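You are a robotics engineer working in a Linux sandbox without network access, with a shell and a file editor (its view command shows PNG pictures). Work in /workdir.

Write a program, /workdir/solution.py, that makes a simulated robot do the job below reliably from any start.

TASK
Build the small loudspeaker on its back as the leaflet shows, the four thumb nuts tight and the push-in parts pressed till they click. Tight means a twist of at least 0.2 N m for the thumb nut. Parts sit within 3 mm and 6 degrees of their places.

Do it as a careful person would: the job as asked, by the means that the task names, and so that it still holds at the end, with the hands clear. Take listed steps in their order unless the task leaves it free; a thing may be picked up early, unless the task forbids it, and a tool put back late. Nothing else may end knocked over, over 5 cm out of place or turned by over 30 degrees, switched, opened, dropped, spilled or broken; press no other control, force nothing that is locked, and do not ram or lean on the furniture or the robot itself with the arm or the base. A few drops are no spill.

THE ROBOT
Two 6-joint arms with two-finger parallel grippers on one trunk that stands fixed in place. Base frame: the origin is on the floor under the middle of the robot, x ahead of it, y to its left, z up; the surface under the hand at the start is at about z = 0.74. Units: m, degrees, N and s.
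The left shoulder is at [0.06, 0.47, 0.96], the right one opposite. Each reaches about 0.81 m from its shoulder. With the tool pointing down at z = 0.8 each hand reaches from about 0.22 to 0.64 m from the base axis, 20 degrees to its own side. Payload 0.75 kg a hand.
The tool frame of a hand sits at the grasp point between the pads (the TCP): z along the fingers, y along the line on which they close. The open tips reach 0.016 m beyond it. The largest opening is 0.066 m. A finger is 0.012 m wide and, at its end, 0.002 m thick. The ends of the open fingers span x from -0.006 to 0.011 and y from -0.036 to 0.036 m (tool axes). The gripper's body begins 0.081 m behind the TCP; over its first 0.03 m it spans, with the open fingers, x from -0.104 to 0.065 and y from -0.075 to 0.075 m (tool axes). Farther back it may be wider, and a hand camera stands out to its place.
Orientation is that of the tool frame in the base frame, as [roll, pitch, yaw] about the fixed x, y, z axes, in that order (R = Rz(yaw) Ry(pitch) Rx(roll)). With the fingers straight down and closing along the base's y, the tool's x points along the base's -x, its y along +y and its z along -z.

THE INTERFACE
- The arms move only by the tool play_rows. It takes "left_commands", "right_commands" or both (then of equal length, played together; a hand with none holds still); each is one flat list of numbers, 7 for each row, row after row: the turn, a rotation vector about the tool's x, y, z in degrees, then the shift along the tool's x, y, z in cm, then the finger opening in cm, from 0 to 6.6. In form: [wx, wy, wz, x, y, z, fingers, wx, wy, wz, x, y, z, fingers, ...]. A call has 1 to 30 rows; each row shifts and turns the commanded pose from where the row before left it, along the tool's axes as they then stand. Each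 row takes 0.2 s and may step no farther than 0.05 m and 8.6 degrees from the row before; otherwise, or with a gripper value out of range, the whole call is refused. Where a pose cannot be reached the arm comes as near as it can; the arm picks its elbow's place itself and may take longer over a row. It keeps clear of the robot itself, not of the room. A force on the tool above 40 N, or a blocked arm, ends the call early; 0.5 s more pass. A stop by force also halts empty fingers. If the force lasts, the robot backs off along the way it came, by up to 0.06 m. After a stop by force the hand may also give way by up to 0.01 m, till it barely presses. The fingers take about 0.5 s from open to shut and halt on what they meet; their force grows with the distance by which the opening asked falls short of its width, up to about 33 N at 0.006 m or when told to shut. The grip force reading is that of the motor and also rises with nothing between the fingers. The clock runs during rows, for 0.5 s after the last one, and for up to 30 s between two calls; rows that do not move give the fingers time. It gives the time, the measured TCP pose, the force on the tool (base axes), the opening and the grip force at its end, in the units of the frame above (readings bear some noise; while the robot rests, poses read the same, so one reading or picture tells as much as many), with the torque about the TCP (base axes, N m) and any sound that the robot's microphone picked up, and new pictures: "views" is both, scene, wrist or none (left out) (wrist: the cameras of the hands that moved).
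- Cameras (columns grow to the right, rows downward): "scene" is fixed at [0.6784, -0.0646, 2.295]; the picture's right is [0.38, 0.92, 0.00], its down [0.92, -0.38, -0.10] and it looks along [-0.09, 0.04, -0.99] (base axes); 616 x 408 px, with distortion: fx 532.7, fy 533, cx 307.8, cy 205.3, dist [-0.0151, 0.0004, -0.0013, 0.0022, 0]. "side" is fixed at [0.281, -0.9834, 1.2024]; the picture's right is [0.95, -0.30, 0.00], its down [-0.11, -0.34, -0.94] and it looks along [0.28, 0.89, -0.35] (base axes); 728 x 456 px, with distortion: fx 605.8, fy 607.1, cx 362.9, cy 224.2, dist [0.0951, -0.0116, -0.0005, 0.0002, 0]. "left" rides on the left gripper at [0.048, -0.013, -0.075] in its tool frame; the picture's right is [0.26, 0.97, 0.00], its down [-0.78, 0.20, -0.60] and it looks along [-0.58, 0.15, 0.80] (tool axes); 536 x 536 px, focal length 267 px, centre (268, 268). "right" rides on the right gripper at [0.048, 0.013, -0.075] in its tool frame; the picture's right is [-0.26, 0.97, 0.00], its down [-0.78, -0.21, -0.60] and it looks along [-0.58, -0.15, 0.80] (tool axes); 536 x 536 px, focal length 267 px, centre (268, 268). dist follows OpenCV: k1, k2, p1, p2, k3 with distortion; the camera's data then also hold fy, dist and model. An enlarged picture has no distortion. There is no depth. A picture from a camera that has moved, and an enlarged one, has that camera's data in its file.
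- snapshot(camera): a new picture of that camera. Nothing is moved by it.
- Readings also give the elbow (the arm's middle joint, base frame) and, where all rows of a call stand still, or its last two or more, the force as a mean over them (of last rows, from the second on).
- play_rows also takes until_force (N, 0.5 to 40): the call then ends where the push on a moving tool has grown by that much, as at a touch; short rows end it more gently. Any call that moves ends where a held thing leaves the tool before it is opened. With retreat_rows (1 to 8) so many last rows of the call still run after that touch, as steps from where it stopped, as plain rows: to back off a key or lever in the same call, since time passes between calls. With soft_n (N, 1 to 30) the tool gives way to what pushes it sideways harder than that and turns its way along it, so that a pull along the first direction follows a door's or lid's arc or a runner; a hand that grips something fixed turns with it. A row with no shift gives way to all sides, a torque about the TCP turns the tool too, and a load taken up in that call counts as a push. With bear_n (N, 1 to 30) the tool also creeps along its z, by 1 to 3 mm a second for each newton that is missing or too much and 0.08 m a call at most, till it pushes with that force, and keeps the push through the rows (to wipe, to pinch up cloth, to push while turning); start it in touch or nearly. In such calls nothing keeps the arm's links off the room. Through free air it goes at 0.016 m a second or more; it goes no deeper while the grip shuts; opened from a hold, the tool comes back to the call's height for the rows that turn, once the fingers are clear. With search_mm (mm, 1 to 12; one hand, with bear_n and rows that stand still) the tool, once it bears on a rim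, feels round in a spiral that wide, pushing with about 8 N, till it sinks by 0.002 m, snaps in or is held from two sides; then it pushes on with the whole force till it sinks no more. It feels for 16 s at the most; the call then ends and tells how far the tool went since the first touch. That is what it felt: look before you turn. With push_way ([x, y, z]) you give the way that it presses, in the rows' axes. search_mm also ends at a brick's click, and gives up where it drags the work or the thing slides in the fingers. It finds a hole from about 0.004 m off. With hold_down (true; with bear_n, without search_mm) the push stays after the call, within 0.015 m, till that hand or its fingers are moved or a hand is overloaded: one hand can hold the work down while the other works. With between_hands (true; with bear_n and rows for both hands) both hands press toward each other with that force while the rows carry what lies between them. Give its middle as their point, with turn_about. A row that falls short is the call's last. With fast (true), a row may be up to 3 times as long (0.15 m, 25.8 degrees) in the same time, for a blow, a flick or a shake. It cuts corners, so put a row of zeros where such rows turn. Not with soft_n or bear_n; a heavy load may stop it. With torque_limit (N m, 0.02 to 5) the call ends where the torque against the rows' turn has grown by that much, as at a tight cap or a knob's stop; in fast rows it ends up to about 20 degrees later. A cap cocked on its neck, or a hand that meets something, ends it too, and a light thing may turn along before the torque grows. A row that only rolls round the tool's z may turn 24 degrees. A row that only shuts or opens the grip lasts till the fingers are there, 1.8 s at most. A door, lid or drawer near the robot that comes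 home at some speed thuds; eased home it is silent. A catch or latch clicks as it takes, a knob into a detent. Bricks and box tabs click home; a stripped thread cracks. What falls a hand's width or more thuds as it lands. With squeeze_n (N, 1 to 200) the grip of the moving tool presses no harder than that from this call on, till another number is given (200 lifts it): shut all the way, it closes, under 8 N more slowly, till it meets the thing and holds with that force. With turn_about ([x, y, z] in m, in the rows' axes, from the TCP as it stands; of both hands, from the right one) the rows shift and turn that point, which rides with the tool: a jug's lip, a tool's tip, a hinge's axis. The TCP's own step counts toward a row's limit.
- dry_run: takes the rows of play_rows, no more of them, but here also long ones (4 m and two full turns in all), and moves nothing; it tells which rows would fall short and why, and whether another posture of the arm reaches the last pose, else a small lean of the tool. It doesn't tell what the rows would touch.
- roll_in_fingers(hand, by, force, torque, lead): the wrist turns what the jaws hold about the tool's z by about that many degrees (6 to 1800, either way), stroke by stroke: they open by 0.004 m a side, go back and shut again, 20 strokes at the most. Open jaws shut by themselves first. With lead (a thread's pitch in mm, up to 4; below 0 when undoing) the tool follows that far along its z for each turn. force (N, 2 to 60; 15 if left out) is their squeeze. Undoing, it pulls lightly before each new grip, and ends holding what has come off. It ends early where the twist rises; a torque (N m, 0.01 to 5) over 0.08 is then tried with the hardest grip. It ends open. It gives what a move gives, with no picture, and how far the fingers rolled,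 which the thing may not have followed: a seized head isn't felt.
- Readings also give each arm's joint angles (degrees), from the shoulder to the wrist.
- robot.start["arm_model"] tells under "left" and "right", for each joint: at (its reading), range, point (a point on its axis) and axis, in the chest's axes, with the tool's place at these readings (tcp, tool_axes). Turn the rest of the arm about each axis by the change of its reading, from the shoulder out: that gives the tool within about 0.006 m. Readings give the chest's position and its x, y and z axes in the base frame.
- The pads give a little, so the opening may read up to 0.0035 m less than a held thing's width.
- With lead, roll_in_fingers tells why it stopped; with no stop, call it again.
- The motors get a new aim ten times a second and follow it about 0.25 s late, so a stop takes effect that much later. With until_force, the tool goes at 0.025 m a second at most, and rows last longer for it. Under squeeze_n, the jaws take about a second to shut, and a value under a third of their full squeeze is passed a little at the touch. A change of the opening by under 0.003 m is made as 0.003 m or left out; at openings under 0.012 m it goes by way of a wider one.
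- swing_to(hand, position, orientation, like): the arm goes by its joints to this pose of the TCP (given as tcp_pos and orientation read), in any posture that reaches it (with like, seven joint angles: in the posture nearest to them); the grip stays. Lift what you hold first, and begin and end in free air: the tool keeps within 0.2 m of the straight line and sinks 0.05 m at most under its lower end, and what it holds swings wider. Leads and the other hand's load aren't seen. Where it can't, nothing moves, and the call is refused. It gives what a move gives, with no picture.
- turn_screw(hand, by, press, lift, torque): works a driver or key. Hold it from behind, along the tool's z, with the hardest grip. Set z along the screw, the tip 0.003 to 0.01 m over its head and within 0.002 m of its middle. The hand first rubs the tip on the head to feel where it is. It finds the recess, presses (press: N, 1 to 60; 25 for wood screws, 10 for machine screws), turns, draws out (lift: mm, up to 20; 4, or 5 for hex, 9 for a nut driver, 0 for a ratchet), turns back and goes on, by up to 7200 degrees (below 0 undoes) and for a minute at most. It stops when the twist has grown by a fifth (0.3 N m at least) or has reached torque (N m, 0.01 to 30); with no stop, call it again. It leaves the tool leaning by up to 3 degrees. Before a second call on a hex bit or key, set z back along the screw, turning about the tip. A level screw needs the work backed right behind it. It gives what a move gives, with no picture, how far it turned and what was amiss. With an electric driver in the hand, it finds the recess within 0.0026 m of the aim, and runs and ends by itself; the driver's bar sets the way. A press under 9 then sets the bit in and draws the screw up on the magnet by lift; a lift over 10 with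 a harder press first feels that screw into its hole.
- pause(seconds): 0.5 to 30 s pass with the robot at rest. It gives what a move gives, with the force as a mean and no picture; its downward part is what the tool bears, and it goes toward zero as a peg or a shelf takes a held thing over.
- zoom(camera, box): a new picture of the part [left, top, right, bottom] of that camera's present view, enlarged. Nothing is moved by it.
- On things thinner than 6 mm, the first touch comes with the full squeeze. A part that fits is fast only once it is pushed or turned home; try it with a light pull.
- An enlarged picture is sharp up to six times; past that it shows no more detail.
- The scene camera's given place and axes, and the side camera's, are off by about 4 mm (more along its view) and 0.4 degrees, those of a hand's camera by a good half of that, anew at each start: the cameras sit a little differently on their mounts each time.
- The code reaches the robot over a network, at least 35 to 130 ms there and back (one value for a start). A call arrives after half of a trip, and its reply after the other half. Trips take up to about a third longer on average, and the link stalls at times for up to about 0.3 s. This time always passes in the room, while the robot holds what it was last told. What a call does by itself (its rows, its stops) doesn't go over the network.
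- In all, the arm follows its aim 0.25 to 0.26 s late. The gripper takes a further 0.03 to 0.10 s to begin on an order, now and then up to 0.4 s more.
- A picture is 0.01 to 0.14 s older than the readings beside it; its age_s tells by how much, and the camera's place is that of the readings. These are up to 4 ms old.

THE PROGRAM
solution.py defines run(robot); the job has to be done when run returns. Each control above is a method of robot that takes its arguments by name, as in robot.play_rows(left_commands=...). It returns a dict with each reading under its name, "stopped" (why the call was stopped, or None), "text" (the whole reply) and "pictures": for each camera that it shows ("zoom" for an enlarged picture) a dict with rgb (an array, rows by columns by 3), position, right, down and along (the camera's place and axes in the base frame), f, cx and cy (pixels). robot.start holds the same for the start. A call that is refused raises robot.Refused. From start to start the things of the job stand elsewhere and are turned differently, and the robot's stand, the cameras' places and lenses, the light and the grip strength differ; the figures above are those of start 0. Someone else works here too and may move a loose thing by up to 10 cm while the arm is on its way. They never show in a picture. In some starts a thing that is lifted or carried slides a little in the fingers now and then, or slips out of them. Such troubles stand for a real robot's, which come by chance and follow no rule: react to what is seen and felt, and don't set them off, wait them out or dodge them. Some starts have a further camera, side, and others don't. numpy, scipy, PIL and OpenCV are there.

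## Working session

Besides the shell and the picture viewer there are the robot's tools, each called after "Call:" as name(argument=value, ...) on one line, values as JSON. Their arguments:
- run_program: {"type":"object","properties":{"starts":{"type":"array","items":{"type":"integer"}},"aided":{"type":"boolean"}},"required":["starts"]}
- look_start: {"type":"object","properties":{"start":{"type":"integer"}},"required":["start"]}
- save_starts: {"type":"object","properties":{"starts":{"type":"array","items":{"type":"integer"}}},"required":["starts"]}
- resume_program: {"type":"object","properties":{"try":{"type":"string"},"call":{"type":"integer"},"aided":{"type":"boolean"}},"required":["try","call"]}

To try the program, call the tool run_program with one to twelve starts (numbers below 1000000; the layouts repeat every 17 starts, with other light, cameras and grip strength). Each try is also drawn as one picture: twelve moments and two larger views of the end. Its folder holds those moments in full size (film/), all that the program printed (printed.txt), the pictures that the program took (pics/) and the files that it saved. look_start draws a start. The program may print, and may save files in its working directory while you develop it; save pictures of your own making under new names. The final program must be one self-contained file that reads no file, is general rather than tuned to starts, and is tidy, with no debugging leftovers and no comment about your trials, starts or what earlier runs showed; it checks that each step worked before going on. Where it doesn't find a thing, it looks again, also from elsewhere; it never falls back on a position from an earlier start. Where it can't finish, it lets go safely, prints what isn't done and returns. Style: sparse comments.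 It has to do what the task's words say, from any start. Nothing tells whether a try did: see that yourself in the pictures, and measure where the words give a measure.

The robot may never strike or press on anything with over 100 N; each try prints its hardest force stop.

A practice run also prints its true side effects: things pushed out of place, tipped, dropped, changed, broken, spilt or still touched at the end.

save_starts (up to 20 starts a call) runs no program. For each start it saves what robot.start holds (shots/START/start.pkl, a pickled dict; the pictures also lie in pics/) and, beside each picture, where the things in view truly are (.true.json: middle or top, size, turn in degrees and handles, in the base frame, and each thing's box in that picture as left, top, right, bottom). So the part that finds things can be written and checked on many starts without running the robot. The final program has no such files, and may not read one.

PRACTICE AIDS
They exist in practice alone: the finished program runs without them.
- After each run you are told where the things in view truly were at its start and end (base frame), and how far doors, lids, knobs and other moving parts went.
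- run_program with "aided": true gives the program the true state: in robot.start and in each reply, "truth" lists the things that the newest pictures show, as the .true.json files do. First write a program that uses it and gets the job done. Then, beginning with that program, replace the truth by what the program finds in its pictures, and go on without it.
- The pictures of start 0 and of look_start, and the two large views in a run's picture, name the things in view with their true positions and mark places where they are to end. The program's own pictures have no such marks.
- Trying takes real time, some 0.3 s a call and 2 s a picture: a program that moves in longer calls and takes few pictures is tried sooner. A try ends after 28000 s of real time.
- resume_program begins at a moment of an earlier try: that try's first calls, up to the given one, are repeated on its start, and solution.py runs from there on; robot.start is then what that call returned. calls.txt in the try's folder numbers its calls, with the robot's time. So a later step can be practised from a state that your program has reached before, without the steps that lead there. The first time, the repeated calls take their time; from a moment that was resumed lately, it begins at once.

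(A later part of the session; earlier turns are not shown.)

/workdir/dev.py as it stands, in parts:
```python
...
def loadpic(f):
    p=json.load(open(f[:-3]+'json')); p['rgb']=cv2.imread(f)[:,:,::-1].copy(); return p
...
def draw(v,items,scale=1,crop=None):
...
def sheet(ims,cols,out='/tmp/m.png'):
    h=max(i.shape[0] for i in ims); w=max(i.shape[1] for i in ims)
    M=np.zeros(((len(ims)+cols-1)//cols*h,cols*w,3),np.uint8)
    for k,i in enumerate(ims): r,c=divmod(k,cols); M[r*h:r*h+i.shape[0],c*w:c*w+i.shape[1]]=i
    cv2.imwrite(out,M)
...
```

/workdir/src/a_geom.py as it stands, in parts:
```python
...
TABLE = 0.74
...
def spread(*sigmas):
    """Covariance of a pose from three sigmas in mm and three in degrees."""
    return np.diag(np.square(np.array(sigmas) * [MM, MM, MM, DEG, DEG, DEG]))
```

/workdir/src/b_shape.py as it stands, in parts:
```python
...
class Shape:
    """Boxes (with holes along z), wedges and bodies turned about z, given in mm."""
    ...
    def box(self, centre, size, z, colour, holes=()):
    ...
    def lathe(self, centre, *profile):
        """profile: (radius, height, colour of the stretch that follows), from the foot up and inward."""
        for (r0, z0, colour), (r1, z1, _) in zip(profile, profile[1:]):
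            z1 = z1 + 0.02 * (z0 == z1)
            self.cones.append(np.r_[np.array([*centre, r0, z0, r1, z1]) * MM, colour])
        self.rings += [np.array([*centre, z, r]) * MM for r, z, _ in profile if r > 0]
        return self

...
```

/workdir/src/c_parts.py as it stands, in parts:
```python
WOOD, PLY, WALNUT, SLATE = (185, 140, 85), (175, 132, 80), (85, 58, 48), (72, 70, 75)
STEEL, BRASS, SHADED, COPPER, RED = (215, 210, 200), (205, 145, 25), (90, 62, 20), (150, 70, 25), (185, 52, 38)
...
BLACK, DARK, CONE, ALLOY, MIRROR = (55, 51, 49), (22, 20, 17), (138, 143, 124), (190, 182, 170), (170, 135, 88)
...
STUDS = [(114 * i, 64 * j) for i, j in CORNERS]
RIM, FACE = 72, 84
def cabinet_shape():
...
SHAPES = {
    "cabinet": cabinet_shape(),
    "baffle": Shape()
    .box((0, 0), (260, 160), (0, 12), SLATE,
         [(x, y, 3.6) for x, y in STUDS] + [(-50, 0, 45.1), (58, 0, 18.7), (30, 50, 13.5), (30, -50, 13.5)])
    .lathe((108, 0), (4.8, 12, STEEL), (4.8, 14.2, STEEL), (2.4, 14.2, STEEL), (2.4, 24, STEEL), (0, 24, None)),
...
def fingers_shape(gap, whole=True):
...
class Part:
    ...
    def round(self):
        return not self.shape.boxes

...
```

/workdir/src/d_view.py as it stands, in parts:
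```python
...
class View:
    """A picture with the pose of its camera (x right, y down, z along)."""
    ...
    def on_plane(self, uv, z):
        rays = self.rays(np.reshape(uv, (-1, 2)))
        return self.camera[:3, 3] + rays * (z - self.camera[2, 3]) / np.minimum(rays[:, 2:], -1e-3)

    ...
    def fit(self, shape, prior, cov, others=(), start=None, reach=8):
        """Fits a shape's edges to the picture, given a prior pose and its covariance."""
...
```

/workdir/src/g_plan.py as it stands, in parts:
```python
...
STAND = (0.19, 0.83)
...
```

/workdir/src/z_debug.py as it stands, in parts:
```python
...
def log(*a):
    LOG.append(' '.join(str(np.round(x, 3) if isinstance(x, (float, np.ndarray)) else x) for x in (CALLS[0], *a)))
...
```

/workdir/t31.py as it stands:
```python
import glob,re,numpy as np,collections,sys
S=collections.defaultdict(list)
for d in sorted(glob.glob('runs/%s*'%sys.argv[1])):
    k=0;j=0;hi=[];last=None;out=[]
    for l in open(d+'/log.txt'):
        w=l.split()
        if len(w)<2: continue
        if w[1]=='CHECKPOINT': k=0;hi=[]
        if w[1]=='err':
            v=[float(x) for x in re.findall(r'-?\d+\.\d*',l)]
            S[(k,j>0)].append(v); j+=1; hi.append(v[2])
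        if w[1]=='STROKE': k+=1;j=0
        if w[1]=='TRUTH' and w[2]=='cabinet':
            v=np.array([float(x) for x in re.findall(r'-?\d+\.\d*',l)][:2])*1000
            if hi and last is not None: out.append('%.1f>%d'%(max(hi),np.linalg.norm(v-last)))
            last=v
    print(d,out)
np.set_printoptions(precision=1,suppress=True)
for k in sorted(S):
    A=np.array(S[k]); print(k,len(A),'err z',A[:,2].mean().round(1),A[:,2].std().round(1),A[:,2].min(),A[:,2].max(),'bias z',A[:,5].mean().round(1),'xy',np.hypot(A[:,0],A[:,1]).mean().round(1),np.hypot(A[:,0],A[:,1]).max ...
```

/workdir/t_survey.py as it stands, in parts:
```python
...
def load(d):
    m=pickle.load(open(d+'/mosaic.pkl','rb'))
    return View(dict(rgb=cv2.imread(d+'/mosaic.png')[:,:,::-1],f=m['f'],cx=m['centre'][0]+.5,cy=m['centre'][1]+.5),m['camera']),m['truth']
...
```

```bash
cd /workdir; cat runs/030*/log.txt | grep -o "heard.*" | cut -c1-90 | sed 's/[0-9.]* s/N s/g' | sort | uniq -c | sort -rn | head -20; python3 t31.py 030; cat dev.py
```

```text
     30 heard:N snap
      3 heard:N snapN stopsN so far: 1, the hardest at 40 N
      1 heard:N snapN stopsN so far: 1, the hardest at 56 N
      1 heard: pop
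runs/030_start68 ['3.8>1', '4.4>1', '3.6>1', '3.4>1']
runs/030_start69 ['3.3>1', '3.4>2', '4.2>1', '3.1>3']
runs/030_start70 ['2.6>2', '4.1>8', '3.6>1', '3.1>2']
runs/030_start71 ['2.2>2', '3.8>40', '3.9>1', '2.2>2']
runs/030_start72 ['3.7>1', '3.3>2', '3.8>13', '2.6>3']
runs/030_start73 []
runs/030_start74 ['4.1>2', '3.3>3', '3.8>1', '2.8>1']
runs/030_start75 ['3.1>1', '3.7>4', '3.6>1', '3.5>1']
runs/030_start76 ['3.5>15', '3.4>1', '3.6>2', '2.7>1']
runs/030_start78 ['2.1>3', '3.5>1', '2.8>3', '4.0>1']
runs/030_start80 ['4.1>1', '4.0>0', '2.4>3', '2.0>3']
runs/030_start82 ['2.1>1', '3.6>2', '3.4>0', '3.4>42']
(0, False) 44 err z 2.3 1.5 -1.814 4.431 bias z 0.0 xy 2.1 7.0
(0, True) 8 err z 2.0 0.8 0.883 3.39 bias z 1.6 xy 2.3 4.7
(1, False) 44 err z 2.7 1.1 -1.054 4.359 bias z 1.2 xy 1.0 2.3
(2, False) 44 err z 2.0 0.8 -0.176 3.806 bias z 2.6 xy 0.8 1.8
(3, False) 44 err z 1.2 0.8 -0.374 2.65 bias z 3.6 xy 0.7 2.1
(4, False) 44 err z 0.7 1.0 -1.564 2.471 bias z 4.2 xy 0.8 2.3
(5, False) 44 err z -3.3 1.7 -7.071 2.444 bias z 4.6 xy 1.8 2.7
(5, True) 26 err z -4.2 1.4 -6.672 -0.604 bias z 2.4 xy 1.6 2.8
(6, False) 44 err z -2.8 1.2 -7.243 0.319 bias z 2.8 xy 1.0 2.5
(6, True) 4 err z -4.0 1.2 -5.906 -3.066 bias z 1.3 xy 1.7 2.0
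(7, False) 44 err z -2.2 1.0 -3.828 0.751 bias z 1.9 xy 1.0 1.9
(8, False) 44 err z -1.5 1.2 -3.363 1.663 bias z 1.3 xy 0.8 2.0
(9, False) 5 err z -0.5 0.7 -1.796 0.323 bias z 0.6 xy 1.0 1.4
(10, False) 2 err z 0.2 1.0 -0.863 1.174 bias z -0.3 xy 0.4 0.8
import pickle,json,glob,os,sys,time
for f in sorted(glob.glob('/workdir/src/[a-z]_*.py')): exec(open(f).read())
np.set_printoptions(precision=2, suppress=True, linewidth=200)
KIND={'speaker cabinet':'cabinet','damping block':'block','speaker baffle':'baffle','crossover board':'board','thumb nut':'nut','woofer':'woofer','tweeter':'tweeter','bass vent':'vent','level knob':'knob'}
def loadpic(f):
    p=json.load(open(f[:-3]+'json')); p['rgb']=cv2.imread(f)[:,:,::-1].copy(); return p
def truepose(t):
    k=KIND[t['name']]; c=np.array(t['centre'])
    if k=='vent' and t['tilt']>45:
        R=turn(EZ*(t['yaw']+180)*DEG)@turn(EY*t['tilt']*DEG); return pose(c-R[:,2]*.0255,R)
    return flat_pose(c[0],c[1],c[2]-t['size'][2]/2 if k=='baffle' else t['foot_top_z'][0],t['yaw']*DEG)
def draw(v,items,scale=1,crop=None):
    im=cv2.resize(v.rgb.astype(np.uint8)[:,:,::-1],None,fx=scale,fy=scale,interpolation=cv2.INTER_CUBIC).copy()
    U=[]
    for shape,T,others in items:
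        P,n,st=v.edges(shape,T,others)
        if len(P)==0: continue
        uv=v.project(apply(T,P))[0]; pl,di=v.candidates(uv,n,st,3,.7); ok=((np.abs(pl)<1.2)*di).max(1)>.2
        U.append((uv+.5)*scale)
        for u,o in zip((uv+.5)*scale-.5,ok): cv2.circle(im,tuple(int(x) for x in u*16),14,(0,255,0) if o else (255,0,255),-1,cv2.LINE_AA,4)
    if crop and not U: return cv2.resize(im,(crop,crop))
    if crop and U:
        U=np.vstack(U); c=(U.min(0)+U.max(0))/2; w=np.ptp(U,axis=0).max()*.6+10
        s=crop/2/w; im=cv2.warpAffine(im,np.array([[s,0,crop/2-s*c[0]],[0,s,crop/2-s*c[1]]]),(crop,crop),flags=cv2.INTER_AREA)
    return im
def sheet(ims,cols,out='/tmp/m.png'):
    h=max(i.shape[0] for i in ims); w=max(i.shape[1] for i in ims)
    M=np.zeros(((len(ims)+cols-1)//cols*h,cols*w,3),np.uint8)
    for k,i in enumerate(ims): r,c=divmod(k,cols); M[r*h:r*h+i.shape[0],c*w:c*w+i.shape[1]]=i
    cv2.imwrite(out,M)
def tcp(r,h): return pose(r[h+'_tcp_pos'],Rotation.from_euler('xyz',r[h+'_orientation'],degrees=True).as_matrix())
def run_views(d):
    """yield (index, camera name, picture, last reading)"""
    L=pickle.load(open(d+'/log.pkl','rb')); fs=sorted(glob.glob(d+'/pics/*.png')); last=L[0][2]
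    J={f:json.load(open(f[:-3]+'json')) for f in fs}
    for i,(n,kw,r) in enumerate(L):
        if 'left_tcp_pos' in r: last=r
        for c,p in r['pictures'].items():
            for f in fs:
                if f.endswith(c+'.png') and np.allclose(J[f]['position'],p['position']) and J[f]['cx']==p['cx'] and J[f]['age_s']==p['age_s']:
                    yield i,kw.get('camera',c),f,last,L[0][2]; break
from scipy.spatial import cKDTree
def bundle(kind,views,poses,cov,iters=(5,5,4,3,2,2),fixed=(),priors=None):
    par=dict(PAR[kind]); keys=[k for k in par if k not in fixed]; par0=dict(par); priors=priors or list(poses)
    for reach in iters:
        s=make(kind,par); S=[make(kind,{**par,k:par[k]+1e-3}) for k in keys]
        Hs=np.eye(len(keys))*.05; gs=np.array([par0[k]-par[k] for k in keys])*.05; Q=[]
        for i,v in enumerate(views):
            F=v.fit(s,priors[i],cov,start=poses[i],reach=4); T=poses[i]=F.pose; Q.append(F.quality)
            P,n,st=v.edges(s,T)
            if len(P)<8: continue
            X=apply(T,P); pl,di=v.candidates(v.project(X)[0],n,st,int(reach*v.zoom+1),.7*v.zoom**.5)
            vote=di/(1+(pl/(reach*.5*v.zoom))**2)**2; k=vote.argmax(1); rows=np.arange(len(P)); miss=pl[rows,k]; w=vote[rows,k]
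            J=v.jacobian(X,T[:3,3],n); eye=apply(inv(T),v.camera[:3,3]); pit=lambda p:4.0*norm(p-eye)/v.f
            idx=cKDTree(s.outline(eye,pit)[0]).query(P)[1]; N0=len(s.outline(eye,pit)[0])
            K=[]
            for s2 in S:
                O=s2.outline(eye,pit)[0]; dP=(O[idx] if len(O)==N0 else O[cKDTree(O).query(P)[1]])-P
                dP[np.linalg.norm(dP,axis=1)>5e-6]=0
                K.append(((dP/1e-3)@T[:3,:3].T*J[:,:3]).sum(1))
            K=np.array(K).T; A=(J.T*w)@J+np.linalg.inv(cov); B=(J.T*w)@K; Ai=np.linalg.inv(A)
            Hs+=(K.T*w)@K-B.T@Ai@B; gs+=K.T@(w*miss)-B.T@Ai@(J.T@(w*miss))
        d=np.linalg.solve(Hs,gs)
        for k,x in zip(keys,d): par[k]+=np.clip(x,-2,2)
    print(kind,'q',round(np.mean(Q),2),', '.join(f'{k}={par[k]:.2f}' for k in par))
    return par
View.zoom=1
def rect(v,T,z,x0,x1,y0,y1,k=5,grid=10):
    X,Y=np.meshgrid(np.arange(x0,x1,1/k),np.arange(y1,y0,-1/k))
    uv=v.project(apply(T,np.stack([X,Y,0*X+z],-1)*MM))[0].astype(np.float32)
    im=cv2.remap(v.rgb.astype(np.uint8)[:,:,::-1],uv,None,cv2.INTER_CUBIC)
    return im
def gridon(im,x0,x1,y0,y1,k,grid=10):
    for x in range(int(np.ceil(x0/grid))*grid,int(x1),grid):
        for y in range(int(np.ceil(y0/grid))*grid,int(y1),grid): cv2.circle(im,(int((x-x0)*k),int((y1-y)*k)),1,(255,255,0),-1)
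        cv2.putText(im,str(x),(int((x-x0)*k)-10,10),0,.35,(255,255,255))
    for y in range(int(np.ceil(y0/grid))*grid,int(y1),grid): cv2.putText(im,str(y),(0,int((y1-y)*k)+4),0,.35,(255,255,255))
    return im
def scene_view(p):
    if 'dist' in p:
        K=np.array([[p['f'],0,p['cx']-.5],[0,p['fy'],p['cy']-.5],[0,0,1]]); K2=K.copy(); K2[1,1]=p['f']
        p=dict(p,rgb=cv2.undistort(p['rgb'],K,np.array(p['dist'],float),None,K2))
    return View(p)

class FakeRobot:
    def __init__(s,n): s.start=pickle.load(open(f'/workdir/shots/{n}/start.pkl','rb'))
def true_parts(n):
    th={}
    for f in glob.glob(f'/workdir/shots/{n}/pics/*.true.json'):
        for t in json.load(open(f))['things']: th[(t['name'],tuple(t['centre']))]=t
    return [Part(KIND[t['name']],truepose(t)) for t in th.values() if t['name'] in KIND]
COL={'cabinet':(0,60,130),'baffle':(60,60,60),'block':(150,150,150),'board':(0,150,0),'nut':(0,190,230),'woofer':(0,0,0),'tweeter':(200,0,0),'vent':(0,0,255),'knob':(255,0,255)}
def plan_picture(parts,lines=(),k=400,label=''):
    im=np.full((int(.75*k),int(1.3*k),3),255,np.uint8); P=lambda p:(int((.65-p[1])*k),int((.9-p[0])*k))
    for h in HANDS: cv2.circle(im,P(SHOULDER[h]),int(.57*k),(0,200,0),1)
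    for p in parts:
        cv2.polylines(im,[np.array([P(x) for x in outline_of(apply(p.pose,p.cloud))])],True,COL[p.kind],2)
        if p.kind in('cabinet','baffle'): cv2.circle(im,P(apply(p.pose,[-.05,0,0])),int(.045*k),COL[p.kind],1)
    for pts,c in lines: cv2.polylines(im,[np.array([P(x) for x in pts])],len(pts)>2,c,1)
    cv2.putText(im,label,(5,20),0,.6,(0,0,0),2); return im
def survey_view(d,c):
    F=[f for f in pickle.load(open(d+'/fits.pkl','rb')) if f['call']==c and f['gap'] is None][0]; eye=F['camera'][:3,3]; centre=(AREA[1]-eye[:2])[::-1]/MM
    return View(dict(rgb=cv2.imread(f'{d}/survey_{c}.png')[:,:,::-1],f=(eye[2]-TABLE)/MM,cx=centre[0],cy=centre[1]),F['camera']),F
```

```bash
cd /workdir; for s in 68 69 70 71 72 73 74 75 76 78 80 82; do echo -n "$s: "; grep -h "hold block\|FED block\|WIGGLED block\|SEARCHED block\|AGAIN\|CHECKPOINT b" runs/030_start$s/log.txt | awk '/CHECKPOINT baffle/{exit} {print}' | sed 's/^[0-9]* //; s/hold block \(\[[^]]*\]\).*/h\1/; s/FED block \(-\?[0-9]*\.[0-9]\)[0-9]* limit.*/F\1/; s/WIGGLED block \(-\?[0-9]*\.[0-9]\).*/W\1/; s/SEARCHED block \(-\?[0-9]*\.[0-9]\).*/S\1/; s/CHECKPOINT /|/; s/h\[.* \([-0-9.]*\) *\]/h\1/' | tr '\n' ' ' | cut -c1-420; echo; done
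```

```text
68: |board |block h25.8 h25.4 h25.1 h24.4 h24.7 F0.2 F-1.2 h24.3 |block h22.4 h23.1 h24.3 h24.3 h23.6 h23.5 h23.5 h23.5 h23.5 h23.4 F5.8 W-0.0 F-0.4 h23.2 

69: |board |block h20.6 h20.3 h25.4 h25.1 h25.2 h24.1 h25.4 h25.5 h25.3 F2.7 W1.2 F1.0 h25.5 AGAIN h25.5 h25.8 h25.8 h25.9 h25.8 h25.8 h25.9 F2.2 W1.3 F0.3 h25.7 |block h22.3 h22.3 h25.4 h25.1 h24.9 h24.6 h24.9 F0.2 F-0.4 h24.3 

70: |board |block h22.7 h22.7 h22.6 h21.7 h23.3 h23.3 F2.7 W-0.8 F-0.9 h23.3 |block h21.3 h21.2 h20.2 h21.2 h20. h20.3 h21.2 h20.1 F3.8 W2.1 W1.2 F1.1 h AGAIN h19.8 h19.3 h19.8 F1.9 F1.4 h21.6 AGAIN h h24.1 h h23.1 h23.4 h23.1 F1.3 F1.0 h22.9 h23.8 h23.9 h24.1 h22.6 h23.2 F-0.2 F-1.1 h23.2 

71: |board |block h24.6 h24.7 h24.8 h23.7 h24.8 h24.8 F0.9 F-0.8 h23.8 |block h h24.2 h23.6 h22.9 h23.7 h23.1 h23.7 h22.8 F4.1 W1.8 F-0.0 h22.4 

72: |board |block h24.8 h24.8 h23.9 h h F0.0 F-0.7 h23.9 |block h24.3 h23.6 h23.1 F0.5 F-0.8 h23.3 AGAIN h23.7 h23.2 h23.1 h22.6 h23.3 h22.9 h23.1 F-0.3 F-0.6 h23.2 

73: |board |block h26.1 h25.6 h26.1 h F3.3 W2.0 W1.5 F1.5 h25.5 AGAIN h25.2 h25.9 h25.9 h25.9 F1.6 F1.2 h25.3 h27.2 h27.3 h27.4 h27.4 h27.6 F2.7 W-0.2 F-0.2 h28.4 |block h25.2 h25.3 h25.4 h25.3 h25.3 h25.4 h25.5 h25.3 F4.0 W3.6 W3.6 S3.0 AGAIN h25.4 h25.4 h25.4 h25.2 h25.4 h25.3 h25.3 F3.7 W3.6 W3.5 S2.6 AGAIN h25.5 h25.1 h25.3 h25.4 F2.9 W2.7 W2.6 S1.8 F1.7 h25.1 AGAIN h25.3 h25.5 h25.3 h25.2 F2.8 W2.6 W2.7 S2.2 AGAIN h

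74: |board |block h25.9 h h26.4 h26.5 h26.5 h26.5 F-1.0 F-1.7 h25.3 |block h26.8 h26.4 h25.6 h25.8 h25.8 h25.9 h25.4 h25.5 F5.8 W-0.4 F-0.5 h 

75: |board |block h24.1 h24.8 h25.1 h23.4 h23.4 h25.2 h25.3 F2.1 W-2.0 F-2.6 h24.8 |block h23.6 h23.7 h22.9 h23.1 h23.2 h23.2 h23.2 h23.2 F1.0 F0.6 h 

76: h24.4 h24.3 |board |block h25.5 h25.3 h25.9 h24.5 h25.9 h25.9 F-0.7 F-1.6 h24.6 |block h h24.8 h24.9 h23.9 h23.7 h h h22.9 h22.9 h22.9 h23.1 F-0.0 F-0.4 h23.1 

78: |board |block h25.3 h h25.2 h25.2 h25.2 h25.2 F-0.1 F-2.0 h23.8 |block h22.9 h h25.3 h24.9 h24.1 h24.2 F0.7 F-0.4 h23.7 

80: |board |block h23.4 h22.9 h23.4 h21.8 h23.3 h23.3 F-0.3 F-0.9 h21.9 |block h26.3 h26.1 h25.2 h24.7 h25.5 F-1.1 F-1.9 h25.1 

82: |board |block h25.8 h25.5 h25.1 h24.9 h F1.0 F-0.7 h25.1 |block h26.9 h h h18.6 h18.9 h18.6 h18.1 h18.3 h18.4 F3.0 W2.9 W2.6 S2.1 AGAIN h18.9 h18.4 h18.1 h18.5 h18.4 F3.1 W2.9 W2.6 S3.0 AGAIN h18.5 h18.1 h18.4 h18.3 F3.0 W2.8 W2.5 S2.5 AGAIN h18.7 h18.3 h18.1 F3.7 W2.7 W2.4 S2.5 AGAIN h19.3 h26.3 h26.4 h25.8 h25.8 h25.5 h25.8 F-0.7 F-1.2 h25.6 
```

```bash
cd /workdir; for s in 68 69 70 71 72 73 74 75 76 78 80 82; do awk -v s=$s '/FED (block|baffle|board)/{f=$0; fed=1} /MISS/{ if(fed && (pf ~ /limit 2.0|WIGG|SEARCH/)) {m=$0; wait=1}; fed=0 } /FED|WIGGLED|SEARCHED/{pf=$0} /AGAIN/{if(wait) print s, m, "AGAIN"; wait=0; fed=0} /SEATED/{if(wait) print s, m, "->", $4,$5,$6,$7,$8,$9,$10; wait=0}' runs/030_start$s/log.txt; done | cut -c1-130 | grep -v board
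```

```text
68 182 MISS block [-0.8 0.6 -0.7] [-0.2 0.0 -0.2] -> 0.807 [-0.4 0.3 -0.4] [-0.8 0.6 -0.0]
68 230 MISS block [0.4 1.4 0.3] [-0.4 -0.8 0.8] -> 0.843 [1.0 1.0 0.0] [-0.5 0.6 0.6]
68 463 MISS baffle [-0.7 0.3 0.8] [-0.1 0.2 0.2] -> 0.797 [0.0 0.0 0.1] [-0.0 0.1 0.0]
69 174 MISS block [2.5 1.6 1.0] [1.0 -3.9 0.1] AGAIN
69 195 MISS block [1.9 1.2 0.0] [-0.0 2.6 0.8] -> 0.681 [-0.4 0.4 -3.7] [0.3 -2.4 0.6]
69 238 MISS block [-0.5 -0.4 0.2] [0.5 0.9 -0.2] -> 0.83 [-0.5 0.1 -0.3] [0.2 -0.9 -0.4]
69 276 MISS baffle [0.4 -0.9 1.0] [0.1 0.1 0.1] -> 0.795 [0.0 0.0 0.1] [0.0 0.1 0.0]
70 153 MISS block [0.9 0.4 -1.2] [0.2 0.3 0.5] -> 0.883 [-1.1 0.7 -1.0] [-0.4 -0.7 -0.1]
70 187 MISS block [1.7 -0.8 0.2] [-0.6 -5.5 0.2] AGAIN
70 198 MISS block [-0.4 0.1 -0.2] [-0.2 -3.4 0.4] AGAIN
70 215 MISS block [0.8 -1.1 0.8] [0.1 -1.0 -0.0] -> 0.928 [-0.3 -1.0 -1.5] [0.1 -3.6 0.1]
70 251 MISS block [-0.8 0.3 -1.4] [-0.1 1.5 -0.1] -> 0.877 [0.1 0.8 -0.9] [-0.1 0.7 0.3]
70 321 MISS baffle [-0.9 -0.7 1.4] [-0.1 0.1 0.4] -> 0.829 [0.0 -0.0 0.2] [-0.1 0.0 0.1]
71 125 MISS block [-1.1 -0.8 0.0] [-0.5 1.3 -0.1] -> 0.886 [-1.0 -0.7 -1.0] [0.2 -0.8 -0.3]
71 157 MISS block [0.9 -1.4 -0.3] [-0.7 -1.5 0.2] -> 0.871 [1.3 -1.0 -0.4] [0.4 0.7 -0.1]
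71 184 MISS baffle [1.6 0.9 1.5] [-0.2 0.2 -0.3] -> 0.856 [0.0 -0.0 0.1] [-0.1 -0.0 0.0]
72 161 MISS block [-1.2 -0.0 -1.0] [-0.4 -0.5 -0.0] -> 0.876 [-1.1 0.1 -0.8] [0.2 -0.7 0.1]
72 181 MISS block [-1.2 -0.1 -0.7] [0.4 3.3 -0.2] AGAIN
72 200 MISS block [-1.1 0.8 -0.5] [0.1 -0.7 -0.2] -> 0.843 [-0.3 0.5 -0.2] [-0.0 0.4 0.3]
72 235 MISS baffle [0.9 -2.0 2.5] [-0.2 -0.2 -0.1] -> 0.799 [0.0 -0.0 0.1] [-0.1 -0.1 0.0]
73 175 MISS block [-1.2 -1.5 2.2] [-0.9 3.2 0.3] AGAIN
73 188 MISS block [-1.1 -0.7 2.0] [-0.4 1.4 -0.1] -> 0.837 [1.0 -0.8 -1.0] [1.4 4.7 0.5]
73 229 MISS block [0.4 -0.2 -0.5] [-0.4 2.8 0.8] -> 0.839 [-1.4 0.6 -0.2] [-0.2 -0.5 0.7]
73 305 MISS block [0.0 0.2 3.0] [-2.2 -0.6 0.6] AGAIN
73 475 MISS block [-2.2 0.7 -0.5] [-0.5 -0.8 0.1] -> 0.916 [-0.6 0.1 0.0] [0.4 0.4 -0.2]
74 126 MISS block [-0.9 0.3 -0.3] [-0.4 0.9 -0.2] -> 0.861 [-0.9 -0.1 -0.2] [0.3 0.5 -0.0]
74 158 MISS block [0.8 1.6 0.3] [0.1 0.3 -0.1] -> 0.864 [0.8 0.0 0.0] [0.0 0.8 -0.1]
74 200 MISS baffle [-0.4 -2.7 0.7] [-0.4 0.2 0.6] -> 0.785 [-0.0 0.0 0.0] [-0.0 0.0 0.0]
75 146 MISS block [0.5 0.3 -2.2] [-0.1 -1.5 0.3] -> 0.913 [-1.2 0.4 -0.7] [-0.1 -0.4 -0.1]
75 176 MISS block [-0.8 1.8 0.7] [0.1 -1.7 -0.2] -> 0.865 [-0.2 -0.1 -0.0] [0.3 0.4 -0.5]
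75 201 MISS baffle [-0.1 -1.2 0.5] [0.0 0.0 0.2] -> 0.767 [-0.0 -0.0 0.0] [0.0 -0.0 0.0]
76 129 MISS block [-1.3 0.5 -0.2] [-0.6 0.8 0.0] -> 0.88 [-1.1 -0.1 -0.5] [0.1 -0.7 0.4]
76 187 MISS block [-1.0 -1.4 -0.3] [-0.5 -0.9 -0.2] -> 0.912 [-0.8 -1.2 -0.5] [0.4 1.4 -0.0]
76 218 MISS baffle [0.7 -1.0 2.1] [-0.1 0.1 0.2] -> 0.824 [0.0 -0.0 0.1] [-0.0 0.2 0.0]
78 136 MISS block [0.2 1.3 -0.2] [-0.1 -1.1 -0.0] -> 0.882 [0.2 1.1 -0.4] [-0.3 0.4 0.1]
78 173 MISS block [-1.4 0.1 0.0] [-0.6 1.7 -0.3] -> 0.887 [-1.2 0.0 -1.0] [-0.3 -1.7 -0.1]
78 198 MISS baffle [0.0 -0.9 1.8] [0.1 0.3 0.1] -> 0.755 [0.0 0.0 0.1] [0.0 0.1 0.0]
80 104 MISS block [-1.5 0.2 0.2] [-0.9 1.8 -0.2] -> 0.877 [-1.3 0.2 -0.2] [0.1 -0.4 0.5]
80 128 MISS block [0.3 -0.0 -0.9] [-0.4 1.4 0.0] -> 0.852 [0.8 -0.3 -0.5] [-0.1 0.8 0.3]
80 153 MISS baffle [-1.0 -1.1 1.8] [0.1 0.0 0.5] -> 0.809 [0.0 -0.0 0.1] [-0.0 0.0 0.0]
82 135 MISS block [-0.5 0.3 -1.0] [-0.1 -0.6 0.1] -> 0.859 [-0.4 0.0 -0.6] [-0.7 0.1 0.2]
82 286 MISS block [-0.0 -0.4 -0.3] [-0.7 2.3 0.1] -> 0.814 [0.7 -0.6 -0.6] [0.3 1.1 0.5]
82 319 MISS baffle [0.2 0.2 1.0] [-0.4 -0.0 -0.1] -> 0.777 [0.0 0.1 0.0] [-0.1 0.1 -0.0]
```

```bash
cd /workdir; cat sim_plan.py smoke.py; grep -h "RELAY\|HAUL\|INSTALL\|TROUBLE" runs/030_start68/log.txt | cut -c1-150 | head -40
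```

```text
exec(open('dev.py').read())
log=lambda *a:None
ims=[]
for n in [int(a) for a in sys.argv[1:]] or range(17):
    t0=time.time(); R=FakeRobot(n); arms=[Arm(R,h) for h in HANDS]; B=Bench(arms); B.parts=true_parts(n); cab=B.of_kind('cabinet')[0]
    first=[Part(p.kind,p.pose) for p in B.parts]; goal=B.site(cab,0.3); B.reserved=B.swept(cab,goal); out=[]; lines=[(B.reserved,(200,200,0))]
    def move(p,fit):
        o=B.relay(p,fit)
        if o is None: out.append(p.kind+':NONE%d'%len(B.varied_grasps(p))); return False
        g,rest=o; out.append(f'{p.kind}>{g.arm.side[0]}{abs(g.tilt)/DEG:.0f}'+(f'({g.grip.penalty})' if g.grip.penalty else '')); lines.append(([p.place,rest[:3,3]],COL[p.kind])); p.pose=rest; p.visited.append(p.place); return True
    for p in B.in_the_way(B.reserved):
        move(p,list({a for k,s in SEATS if k==p.kind for a in B.fitters(k,goal,np.array(s)*MM)}))
    for k in range(4):
        if norm(offset(goal,cab.pose))<.01: break
        o=B.haul(cab,goal)
        if o is None: out.append('HAUL NONE'); cab.pose=goal; break
        out.append(f'haul:{o[0].arm.side[0]}{len(o[1])}'); cab.pose=o[1][-1]
    B.reserved=None
    for kind,seat in SEATS:
        seat=np.array(seat)*MM; fit=B.fitters(kind,cab.pose,seat)
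        for k in range(5):
            if not B.loose(kind): out.append(kind+' missing'); break
            p=min(B.loose(kind),key=lambda p:B.work_left(p.place,p.pose[:3,2],fit)); g=B.direct(p,cab.pose,seat)
            if g: p.fitted=True; p.seat=B.seat_for(p,g,cab.pose,seat)[1]; p.pose=cab.pose@p.seat; out.append(kind.upper()[:2]+g.arm.side[0]); break
            if not move(p,fit): break
        else: out.append(kind+':LOOP')
        if kind=='baffle' and p.seat is None: p.fitted=True; p.seat=pose(seat); p.pose=cab.pose@p.seat
    print(n,goal[:2,3],round(bearing(goal[:2,0])/DEG),'turn',round(offset(goal,first[[p.kind for p in first].index('cabinet')].pose)[5]/DEG),' '.join(out),round(time.time()-t0),'s')
    ims.append(plan_picture(first+[cab],lines,label=str(n)))
sheet(ims,4)
"""smoke.py layout...: runs the job against a perfect kinematic robot with stubbed vision, to catch plain bugs"""
exec(open('/workdir/dev.py').read())
os.makedirs('/tmp/smoke',exist_ok=True); os.chdir('/tmp/smoke'); RESUME=None
checkpoint=lambda *a:None
class Fake:
    Refused=type('Refused',(Exception,),{})
    def __init__(s,n):
        s.start=FakeRobot(n).start; s.T={h:tcp(s.start,h) for h in HANDS}; s.gap={h:.066 for h in HANDS}; s.t=0; s.n=0; s.job=None; s.twist=0; s.rolled=0
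        s.mount={h:inv(s.T[h])@camera_pose(s.start['pictures'][h]) for h in HANDS}; s.truth=None
    def reply(s,text='',**kw):
        r=dict(stopped=None,text=text,time_s=round(s.t,1),pictures={}); s.n+=1
        for h in HANDS: r.update({h+'_tcp_pos':s.T[h][:3,3].tolist(),h+'_orientation':Rotation.from_matrix(s.T[h][:3,:3]).as_euler('xyz',degrees=True).tolist(),h+'_finger_gap':s.gap[h],h+'_ft_force':[0,0,0],h+'_ft_torque':[0,0,s.twist],h+'_joint angles':[0]*7})
        return {**r,**kw}
    def play_rows(s,**kw):
        h='left' if 'left_commands' in kw else 'right'; rows=np.reshape(kw[h+'_commands'],(-1,7)); assert 1<=len(rows)<=30,len(rows); text=''; s.twist=0
        A=pose(kw.get('turn_about',(0,0,0)))
        for r in rows:
            assert norm(r[3:6])<=5.001 and (norm(r[:3])<=8.6 or (norm(r[:2])==0 and norm(r[3:6])==0 and abs(r[2])<=24)),r
            s.T[h]=s.T[h]@A@pose(r[3:6]/100,turn(r[:3]*DEG))@inv(A); s.t+=.2
            s.gap[h]=r[6]/100 if r[6]>0 else s.width
            if 'torque_limit' in kw:
                s.rolled+=r[2]
                if s.rolled>2100: text='now the measured one'; s.twist=.35; s.stops=getattr(s,'stops',0)+1; s.rolled*=s.stops%2; break
        if kw.get('bear_n',0)>20: text='click'
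        s.t+=.6; return s.reply(text)
    def swing_to(s,hand,position,orientation,like):
        T=pose(position,Rotation.from_euler('xyz',orientation,degrees=True).as_matrix()); s.t+=1+np.abs(inverse(hand,T)-inverse(hand,s.T[hand])).max()/1.0; s.T[hand]=T; return s.reply()
    def snapshot(s,camera):
        C=s.T[camera]@s.mount[camera]; s.t+=.1; s.pics+=1
        return s.reply(pictures={camera:dict(rgb=np.zeros((536,536,3)),f=267,cx=268,cy=268,position=C[:3,3],right=C[:3,0],down=C[:3,1],along=C[:3,2])})
View.find=lambda self,shape,prior,cov,others=(),least=.6: Fit(prior,np.eye(6),.9,100)
def survey(self,kinds=STOCK):
    for arm in self.arms: self.park(arm)
    if self.cabinet is None:
        self.bench.parts=true_parts(N); self.cabinet=self.anchor=self.bench.of_kind('cabinet')[0]; self.calibration.work=self.cabinet.pose
Job.survey=survey
take0=Job.take
def take(self,part,grasp): R.width=grasp.grip.width; take0(self,part,grasp)
Job.take=take
for N in map(int,sys.argv[1:]):
    R=Fake(N); R.pics=0; LOG.clear(); run(R); print(N,'time',round(R.t),'calls',R.n,'pics',R.pics); print('\n'.join([l for l in LOG if 'TROUBLE' in l or 'Traceback' in l][:3]))
40 RELAY tweeter left tilt 0.0 pen 0.0 [0.52  0.148 0.74 ] [0.35  0.265 0.74 ] [0. 0. 1.]
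44 TROUBLE the tweeter is not where it was ['  File "solution.py", line 1574, in move_cabinet', '    self.relay(part, {arm for seat in seats for arm i
56 RELAY tweeter left tilt 0.0 pen 0.0 [0.442 0.178 0.74 ] [0.35  0.265 0.74 ] [-0. -0.  1.]
70 RELAY nut right tilt 0.0 pen 0.0 [ 0.378 -0.022  0.74 ] [ 0.305 -0.2    0.74 ] [-0. -0.  1.]
86 RELAY nut right tilt 0.0 pen 0.0 [ 0.41  -0.076  0.74 ] [ 0.35 -0.26  0.74] [-0. -0.  1.]
101 HAUL right [0.07  0.074 0.056] 10.0 11
116 RELAY board left tilt 35.0 pen 0.7 [0.721 0.246 0.74 ] [0.56 0.52 0.74] [-0.  0.  1.]
133 INSTALL board left [0.566 0.52  0.74 ]
161 INSTALL block left [0.559 0.406 0.74 ]
185 RELAY block left tilt 20.0 pen 0.1 [0.699 0.354 0.74 ] [0.56 0.37 0.74] [ 0. -0.  1.]
201 INSTALL block left [0.563 0.37  0.74 ]
233 RELAY baffle right tilt 0.0 pen 2.4 [ 0.678 -0.317  0.747] [ 0.53  -0.065  0.74 ] [-0. -0.  1.]
250 RELAY baffle right tilt 20.0 pen 0.0 [ 0.534 -0.065  0.74 ] [ 0.515 -0.02   0.74 ] [-0.  0.  1.]
265 RELAY baffle right tilt 20.0 pen 0.0 [ 0.52  -0.017  0.74 ] [ 0.53  -0.065  0.74 ] [ 0. -0.  1.]
280 RELAY baffle right tilt 20.0 pen 0.0 [ 0.534 -0.063  0.74 ] [ 0.5   -0.035  0.74 ] [-0.  0.  1.]
295 RELAY baffle right tilt 20.0 pen 0.0 [ 0.504 -0.032  0.74 ] [ 0.56  -0.095  0.74 ] [ 0. -0.  1.]
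310 RELAY baffle right tilt 20.0 pen 0.0 [ 0.564 -0.094  0.74 ] [ 0.53  -0.065  0.74 ] [0. 0. 1.]
326 RELAY baffle right tilt 20.0 pen 0.0 [ 0.534 -0.062  0.74 ] [ 0.5   -0.035  0.74 ] [ 0. -0.  1.]
340 RELAY baffle right tilt 20.0 pen 0.0 [ 0.504 -0.033  0.74 ] [ 0.575 -0.065  0.74 ] [-0.  0.  1.]
355 TROUBLE the baffle could not be brought within reach ['Traceback (most recent call last):', '  File "solution.py", line 1802, in persist', '    re
367 RELAY baffle right tilt 20.0 pen 0.0 [ 0.579 -0.064  0.745] [ 0.56  -0.065  0.74 ] [0. 0. 1.]
383 RELAY baffle right tilt 20.0 pen 0.0 [ 0.566 -0.061  0.74 ] [ 0.515 -0.065  0.74 ] [-0. -0.  1.]
398 RELAY baffle right tilt 20.0 pen 0.0 [ 0.521 -0.061  0.74 ] [ 0.515 -0.02   0.74 ] [0. 0. 1.]
412 RELAY baffle right tilt 20.0 pen 0.0 [ 0.519 -0.018  0.74 ] [ 0.515 -0.065  0.74 ] [-0. -0.  1.]
427 RELAY baffle left tilt 20.0 pen 2.6 [ 0.52  -0.061  0.74 ] [0.515 0.415 0.74 ] [-0. -0.  1.]
443 INSTALL baffle left [0.518 0.416 0.74 ]
466 RELAY nut right tilt 0.0 pen 0.0 [ 0.305 -0.201  0.74 ] [ 0.275 -0.155  0.74 ] [-0.  0.  1.]
482 RELAY nut right tilt 41.0 pen 0.0 [ 0.276 -0.155  0.74 ] [0.47  0.085 0.74 ] [ 0. -0.  1.]
498 INSTALL nut left [0.468 0.082 0.74 ]
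539 INSTALL nut right [ 0.35  -0.262  0.74 ]
592 RELAY nut right tilt 35.0 pen 0.0 [ 0.487 -0.246  0.74 ] [0.455 0.07  0.74 ] [-0.  0.  1.]
607 INSTALL nut left [0.454 0.068 0.74 ]
647 INSTALL nut right [ 0.483 -0.391  0.74 ]
694 INSTALL tweeter left [0.349 0.268 0.74 ]
725 INSTALL woofer left [0.492 0.257 0.74 ]
756 RELAY vent left tilt 35.0 pen 0.0 [0.377 0.326 0.753] [0.38  0.325 0.74 ] [-0.  0.  1.]
772 INSTALL vent left [0.377 0.325 0.74 ]
797 RELAY vent left tilt -28.0 pen 0.0 [0.583 0.156 0.753] [0.5   0.25  0.753] [0.39  0.917 0.087]
812 RELAY vent left tilt 35.0 pen 0.0 [0.5   0.249 0.753] [0.53 0.28 0.74] [0. 0. 1.]
828 INSTALL vent left [0.526 0.279 0.74 ]
```

```bash
cd /workdir; cat > t32.py <<'EOF'
"""collects anchor fits of a run into /tmp/anchor.pkl"""
exec(open('/workdir/dev.py').read())
out=[]
for d in sorted(glob.glob('runs/%s_*'%sys.argv[1])):
    Fs=pickle.load(open(d+'/fits.pkl','rb'))
    J={}
    for f in sorted(glob.glob(d+'/pics/*.json')):
        if 'true' in f: continue
        j=json.load(open(f)); J[(tuple(np.round(j['position'],4)),j.get('age_s'),j['cx'])]=f[:-4]+'png'
    on=[int(l.split()[0]) for l in open(d+'/log.txt') if 'SEATED baffle' in l]; on=on[0] if on else 1e9
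    held={}
    for F in Fs:
        if F['kind'] not in('cabinet','baffle','fingers'): held.setdefault(F['call'],F['kind'])
    seen=set()
    for F in Fs:
        if F['gap'] is None or F['call'] in seen: continue
        if F['kind']==('baffle' if F['call']>=on else 'cabinet'):
            seen.add(F['call'])
            fn=J.get((tuple(np.round(F['key'][0],4)),F['key'][1],F['key'][2]))
            if fn: out.append(dict(F,file=fn,run=d[-2:],held=held.get(F['call'],'none')))
pickle.dump(out,open('/tmp/anchor.pkl','wb'))
import collections
G=collections.defaultdict(list)
for F in out: G[F['kind'],F['held']].append(F['quality'])
for k in sorted(G): print(k,len(G[k]),np.percentile(G[k],[0,10,50,90]))
EOF
python3 t32.py 030
```

```text
('baffle', 'knob') 8 [0.61 0.73 0.81 0.83]
('baffle', 'none') 19 [0.29 0.74 0.8  0.9 ]
('baffle', 'nut') 350 [0.06 0.7  0.86 0.95]
('baffle', 'tweeter') 59 [0.73 0.78 0.83 0.88]
('baffle', 'vent') 153 [0.46 0.52 0.65 0.83]
('baffle', 'woofer') 61 [0.55 0.7  0.83 0.97]
('cabinet', 'block') 282 [0.46 0.62 0.75 0.84]
('cabinet', 'board') 83 [0.69 0.71 0.79 0.9 ]
('cabinet', 'none') 308 [0.09 0.32 0.68 0.93]
```

```bash
cd /workdir; cat > t33.py <<'EOF'
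exec(open('/workdir/dev.py').read())
import collections
log_fit=lambda *a:None
A=pickle.load(open('/tmp/anchor.pkl','rb'))
G=collections.defaultdict(list)
for F in A:
    if F['quality']>0.45: G[F['kind'],F['held']].append(F)
render0=View.render
def render1(self,uv,bodies):
    depth,colour,owner=render0(self,uv,bodies)
    depth[(owner<0)&(self.on_plane(uv,TABLE)[:,0]<STAND[0])]=0
    return depth,colour,owner
def closed(wall,top,z=RIM):
    s=Shape().box((0,0),(260,160),(0,z-.1),wall).box((0,0),(236,136),(z-1,z),top)
    for x,y in STUDS: s.lathe((x,y),(2.4,71.6,STEEL),(2.4,90,STEEL),(0,91,None))
    return s
def walls(wall):
    s=cabinet_shape()
    for b in s.boxes:
        if tuple(b[6:])==WALNUT: b[6:]=wall
    return s
V={'base':(render0,SHAPES['cabinet']),'stand':(render1,SHAPES['cabinet']),'walls':(render1,walls(SLATE)),'closed':(render1,closed(SLATE,DARK))}
cov=spread(1.2,1.2,1.2,.4,.4,.4)
for key in sorted(G):
    L=G[key]; L=L[::max(1,len(L)//14)]
    R=collections.defaultdict(list); D=collections.defaultdict(list)
    for F in L:
        v=View(loadpic(F['file']),F['camera']); v.fingers=[(fingers_shape(F['gap']),F['tool'])]
        for name,(r,cab) in V.items():
            if key[0]=='cabinet' and name not in('base','stand'): continue
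            View.render=r
            f=v.fit(SHAPES[F['kind']],F['prior'],cov,[(cab if k=='cabinet' else SHAPES[k],T) for k,T in F['others']],start=F['pose'],reach=4)
            R[name].append(f.quality); D[name].append(f.count)
    print(key,len(L),*(f'{n} {np.percentile(q,[0,20,50])} n{np.median(D[n]):.0f}' for n,q in R.items()))
EOF
time python3 t33.py
```

```text
('baffle', 'knob') 8 base [0.61 0.81 0.81] n231 stand [0.58 0.79 0.82] n211 walls [0.66 0.72 0.76] n134 closed [0.66 0.71 0.76] n134
('baffle', 'none') 18 base [0.72 0.77 0.81] n442 stand [0.72 0.78 0.8 ] n414 walls [0.63 0.77 0.79] n344 closed [0.54 0.76 0.79] n414
('baffle', 'nut') 15 base [0.67 0.8  0.86] n171 stand [0.75 0.8  0.83] n162 walls [0.76 0.83 0.87] n155 closed [0.76 0.81 0.87] n145
('baffle', 'tweeter') 15 base [0.75 0.8  0.85] n345 stand [0.8  0.82 0.84] n302 walls [0.78 0.81 0.82] n260 closed [0.78 0.82 0.84] n305
('baffle', 'vent') 16 base [0.46 0.6  0.66] n320 stand [0.52 0.63 0.65] n310 walls [0.77 0.9  0.93] n206 closed [0.81 0.96 0.98] n215
('baffle', 'woofer') 16 base [0.61 0.8  0.86] n128 stand [0.72 0.77 0.87] n92 walls [0.72 0.77 0.87] n91 closed [0.72 0.77 0.86] n92
('cabinet', 'block') 15 base [0.63 0.7  0.74] n361 stand [0.73 0.78 0.82] n310
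('cabinet', 'board') 17 base [0.72 0.74 0.78] n596 stand [0.73 0.74 0.78] n596
('cabinet', 'none') 15 base [0.51 0.57 0.9 ] n349 stand [0.51 0.57 0.9 ] n349
real	1m2.014s
user	0m54.328s
sys	0m5.359s
```

```bash
cd /workdir; cat > t34.py <<'EOF'
exec(open('/workdir/t33.py').read().split('cov=spread')[0])
cov=spread(1.2,1.2,1.2,.4,.4,.4); View.render=render1; cab=V['closed'][1]; ims=[]
for key,num in ((('baffle','knob'),1),(('baffle','none'),1),(('baffle','woofer'),1),(('baffle','nut'),1),(('cabinet','none'),2)):
    L=G[key]; L=L[::max(1,len(L)//14)]; R=[]
    for F in L:
        v=View(loadpic(F['file']),F['camera']); v.fingers=[(fingers_shape(F['gap']),F['tool'])]
        oth=[(cab if k=='cabinet' and key[0]=='baffle' else SHAPES[k],T) for k,T in F['others']]
        f=v.fit(SHAPES[F['kind']],F['prior'],cov,oth,start=F['pose'],reach=4); R.append((f.quality,v,f,oth,F))
    for q,v,f,oth,F in sorted(R,key=lambda r:r[0])[:num]:
        print(key,F['run'],F['call'],round(q,2)); im=draw(v,[(SHAPES[F['kind']],f.pose,oth)]); ims.append((255*(im/255)**.7).astype(np.uint8))
sheet(ims,3)
EOF
python3 t34.py
```

```text
('baffle', 'knob') 71 706 0.66
('baffle', 'none') 71 315 0.54
('baffle', 'woofer') 72 554 0.72
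('baffle', 'nut') 68 511 0.76
('cabinet', 'none') 73 655 0.51
('cabinet', 'none') 73 1001 0.53
```

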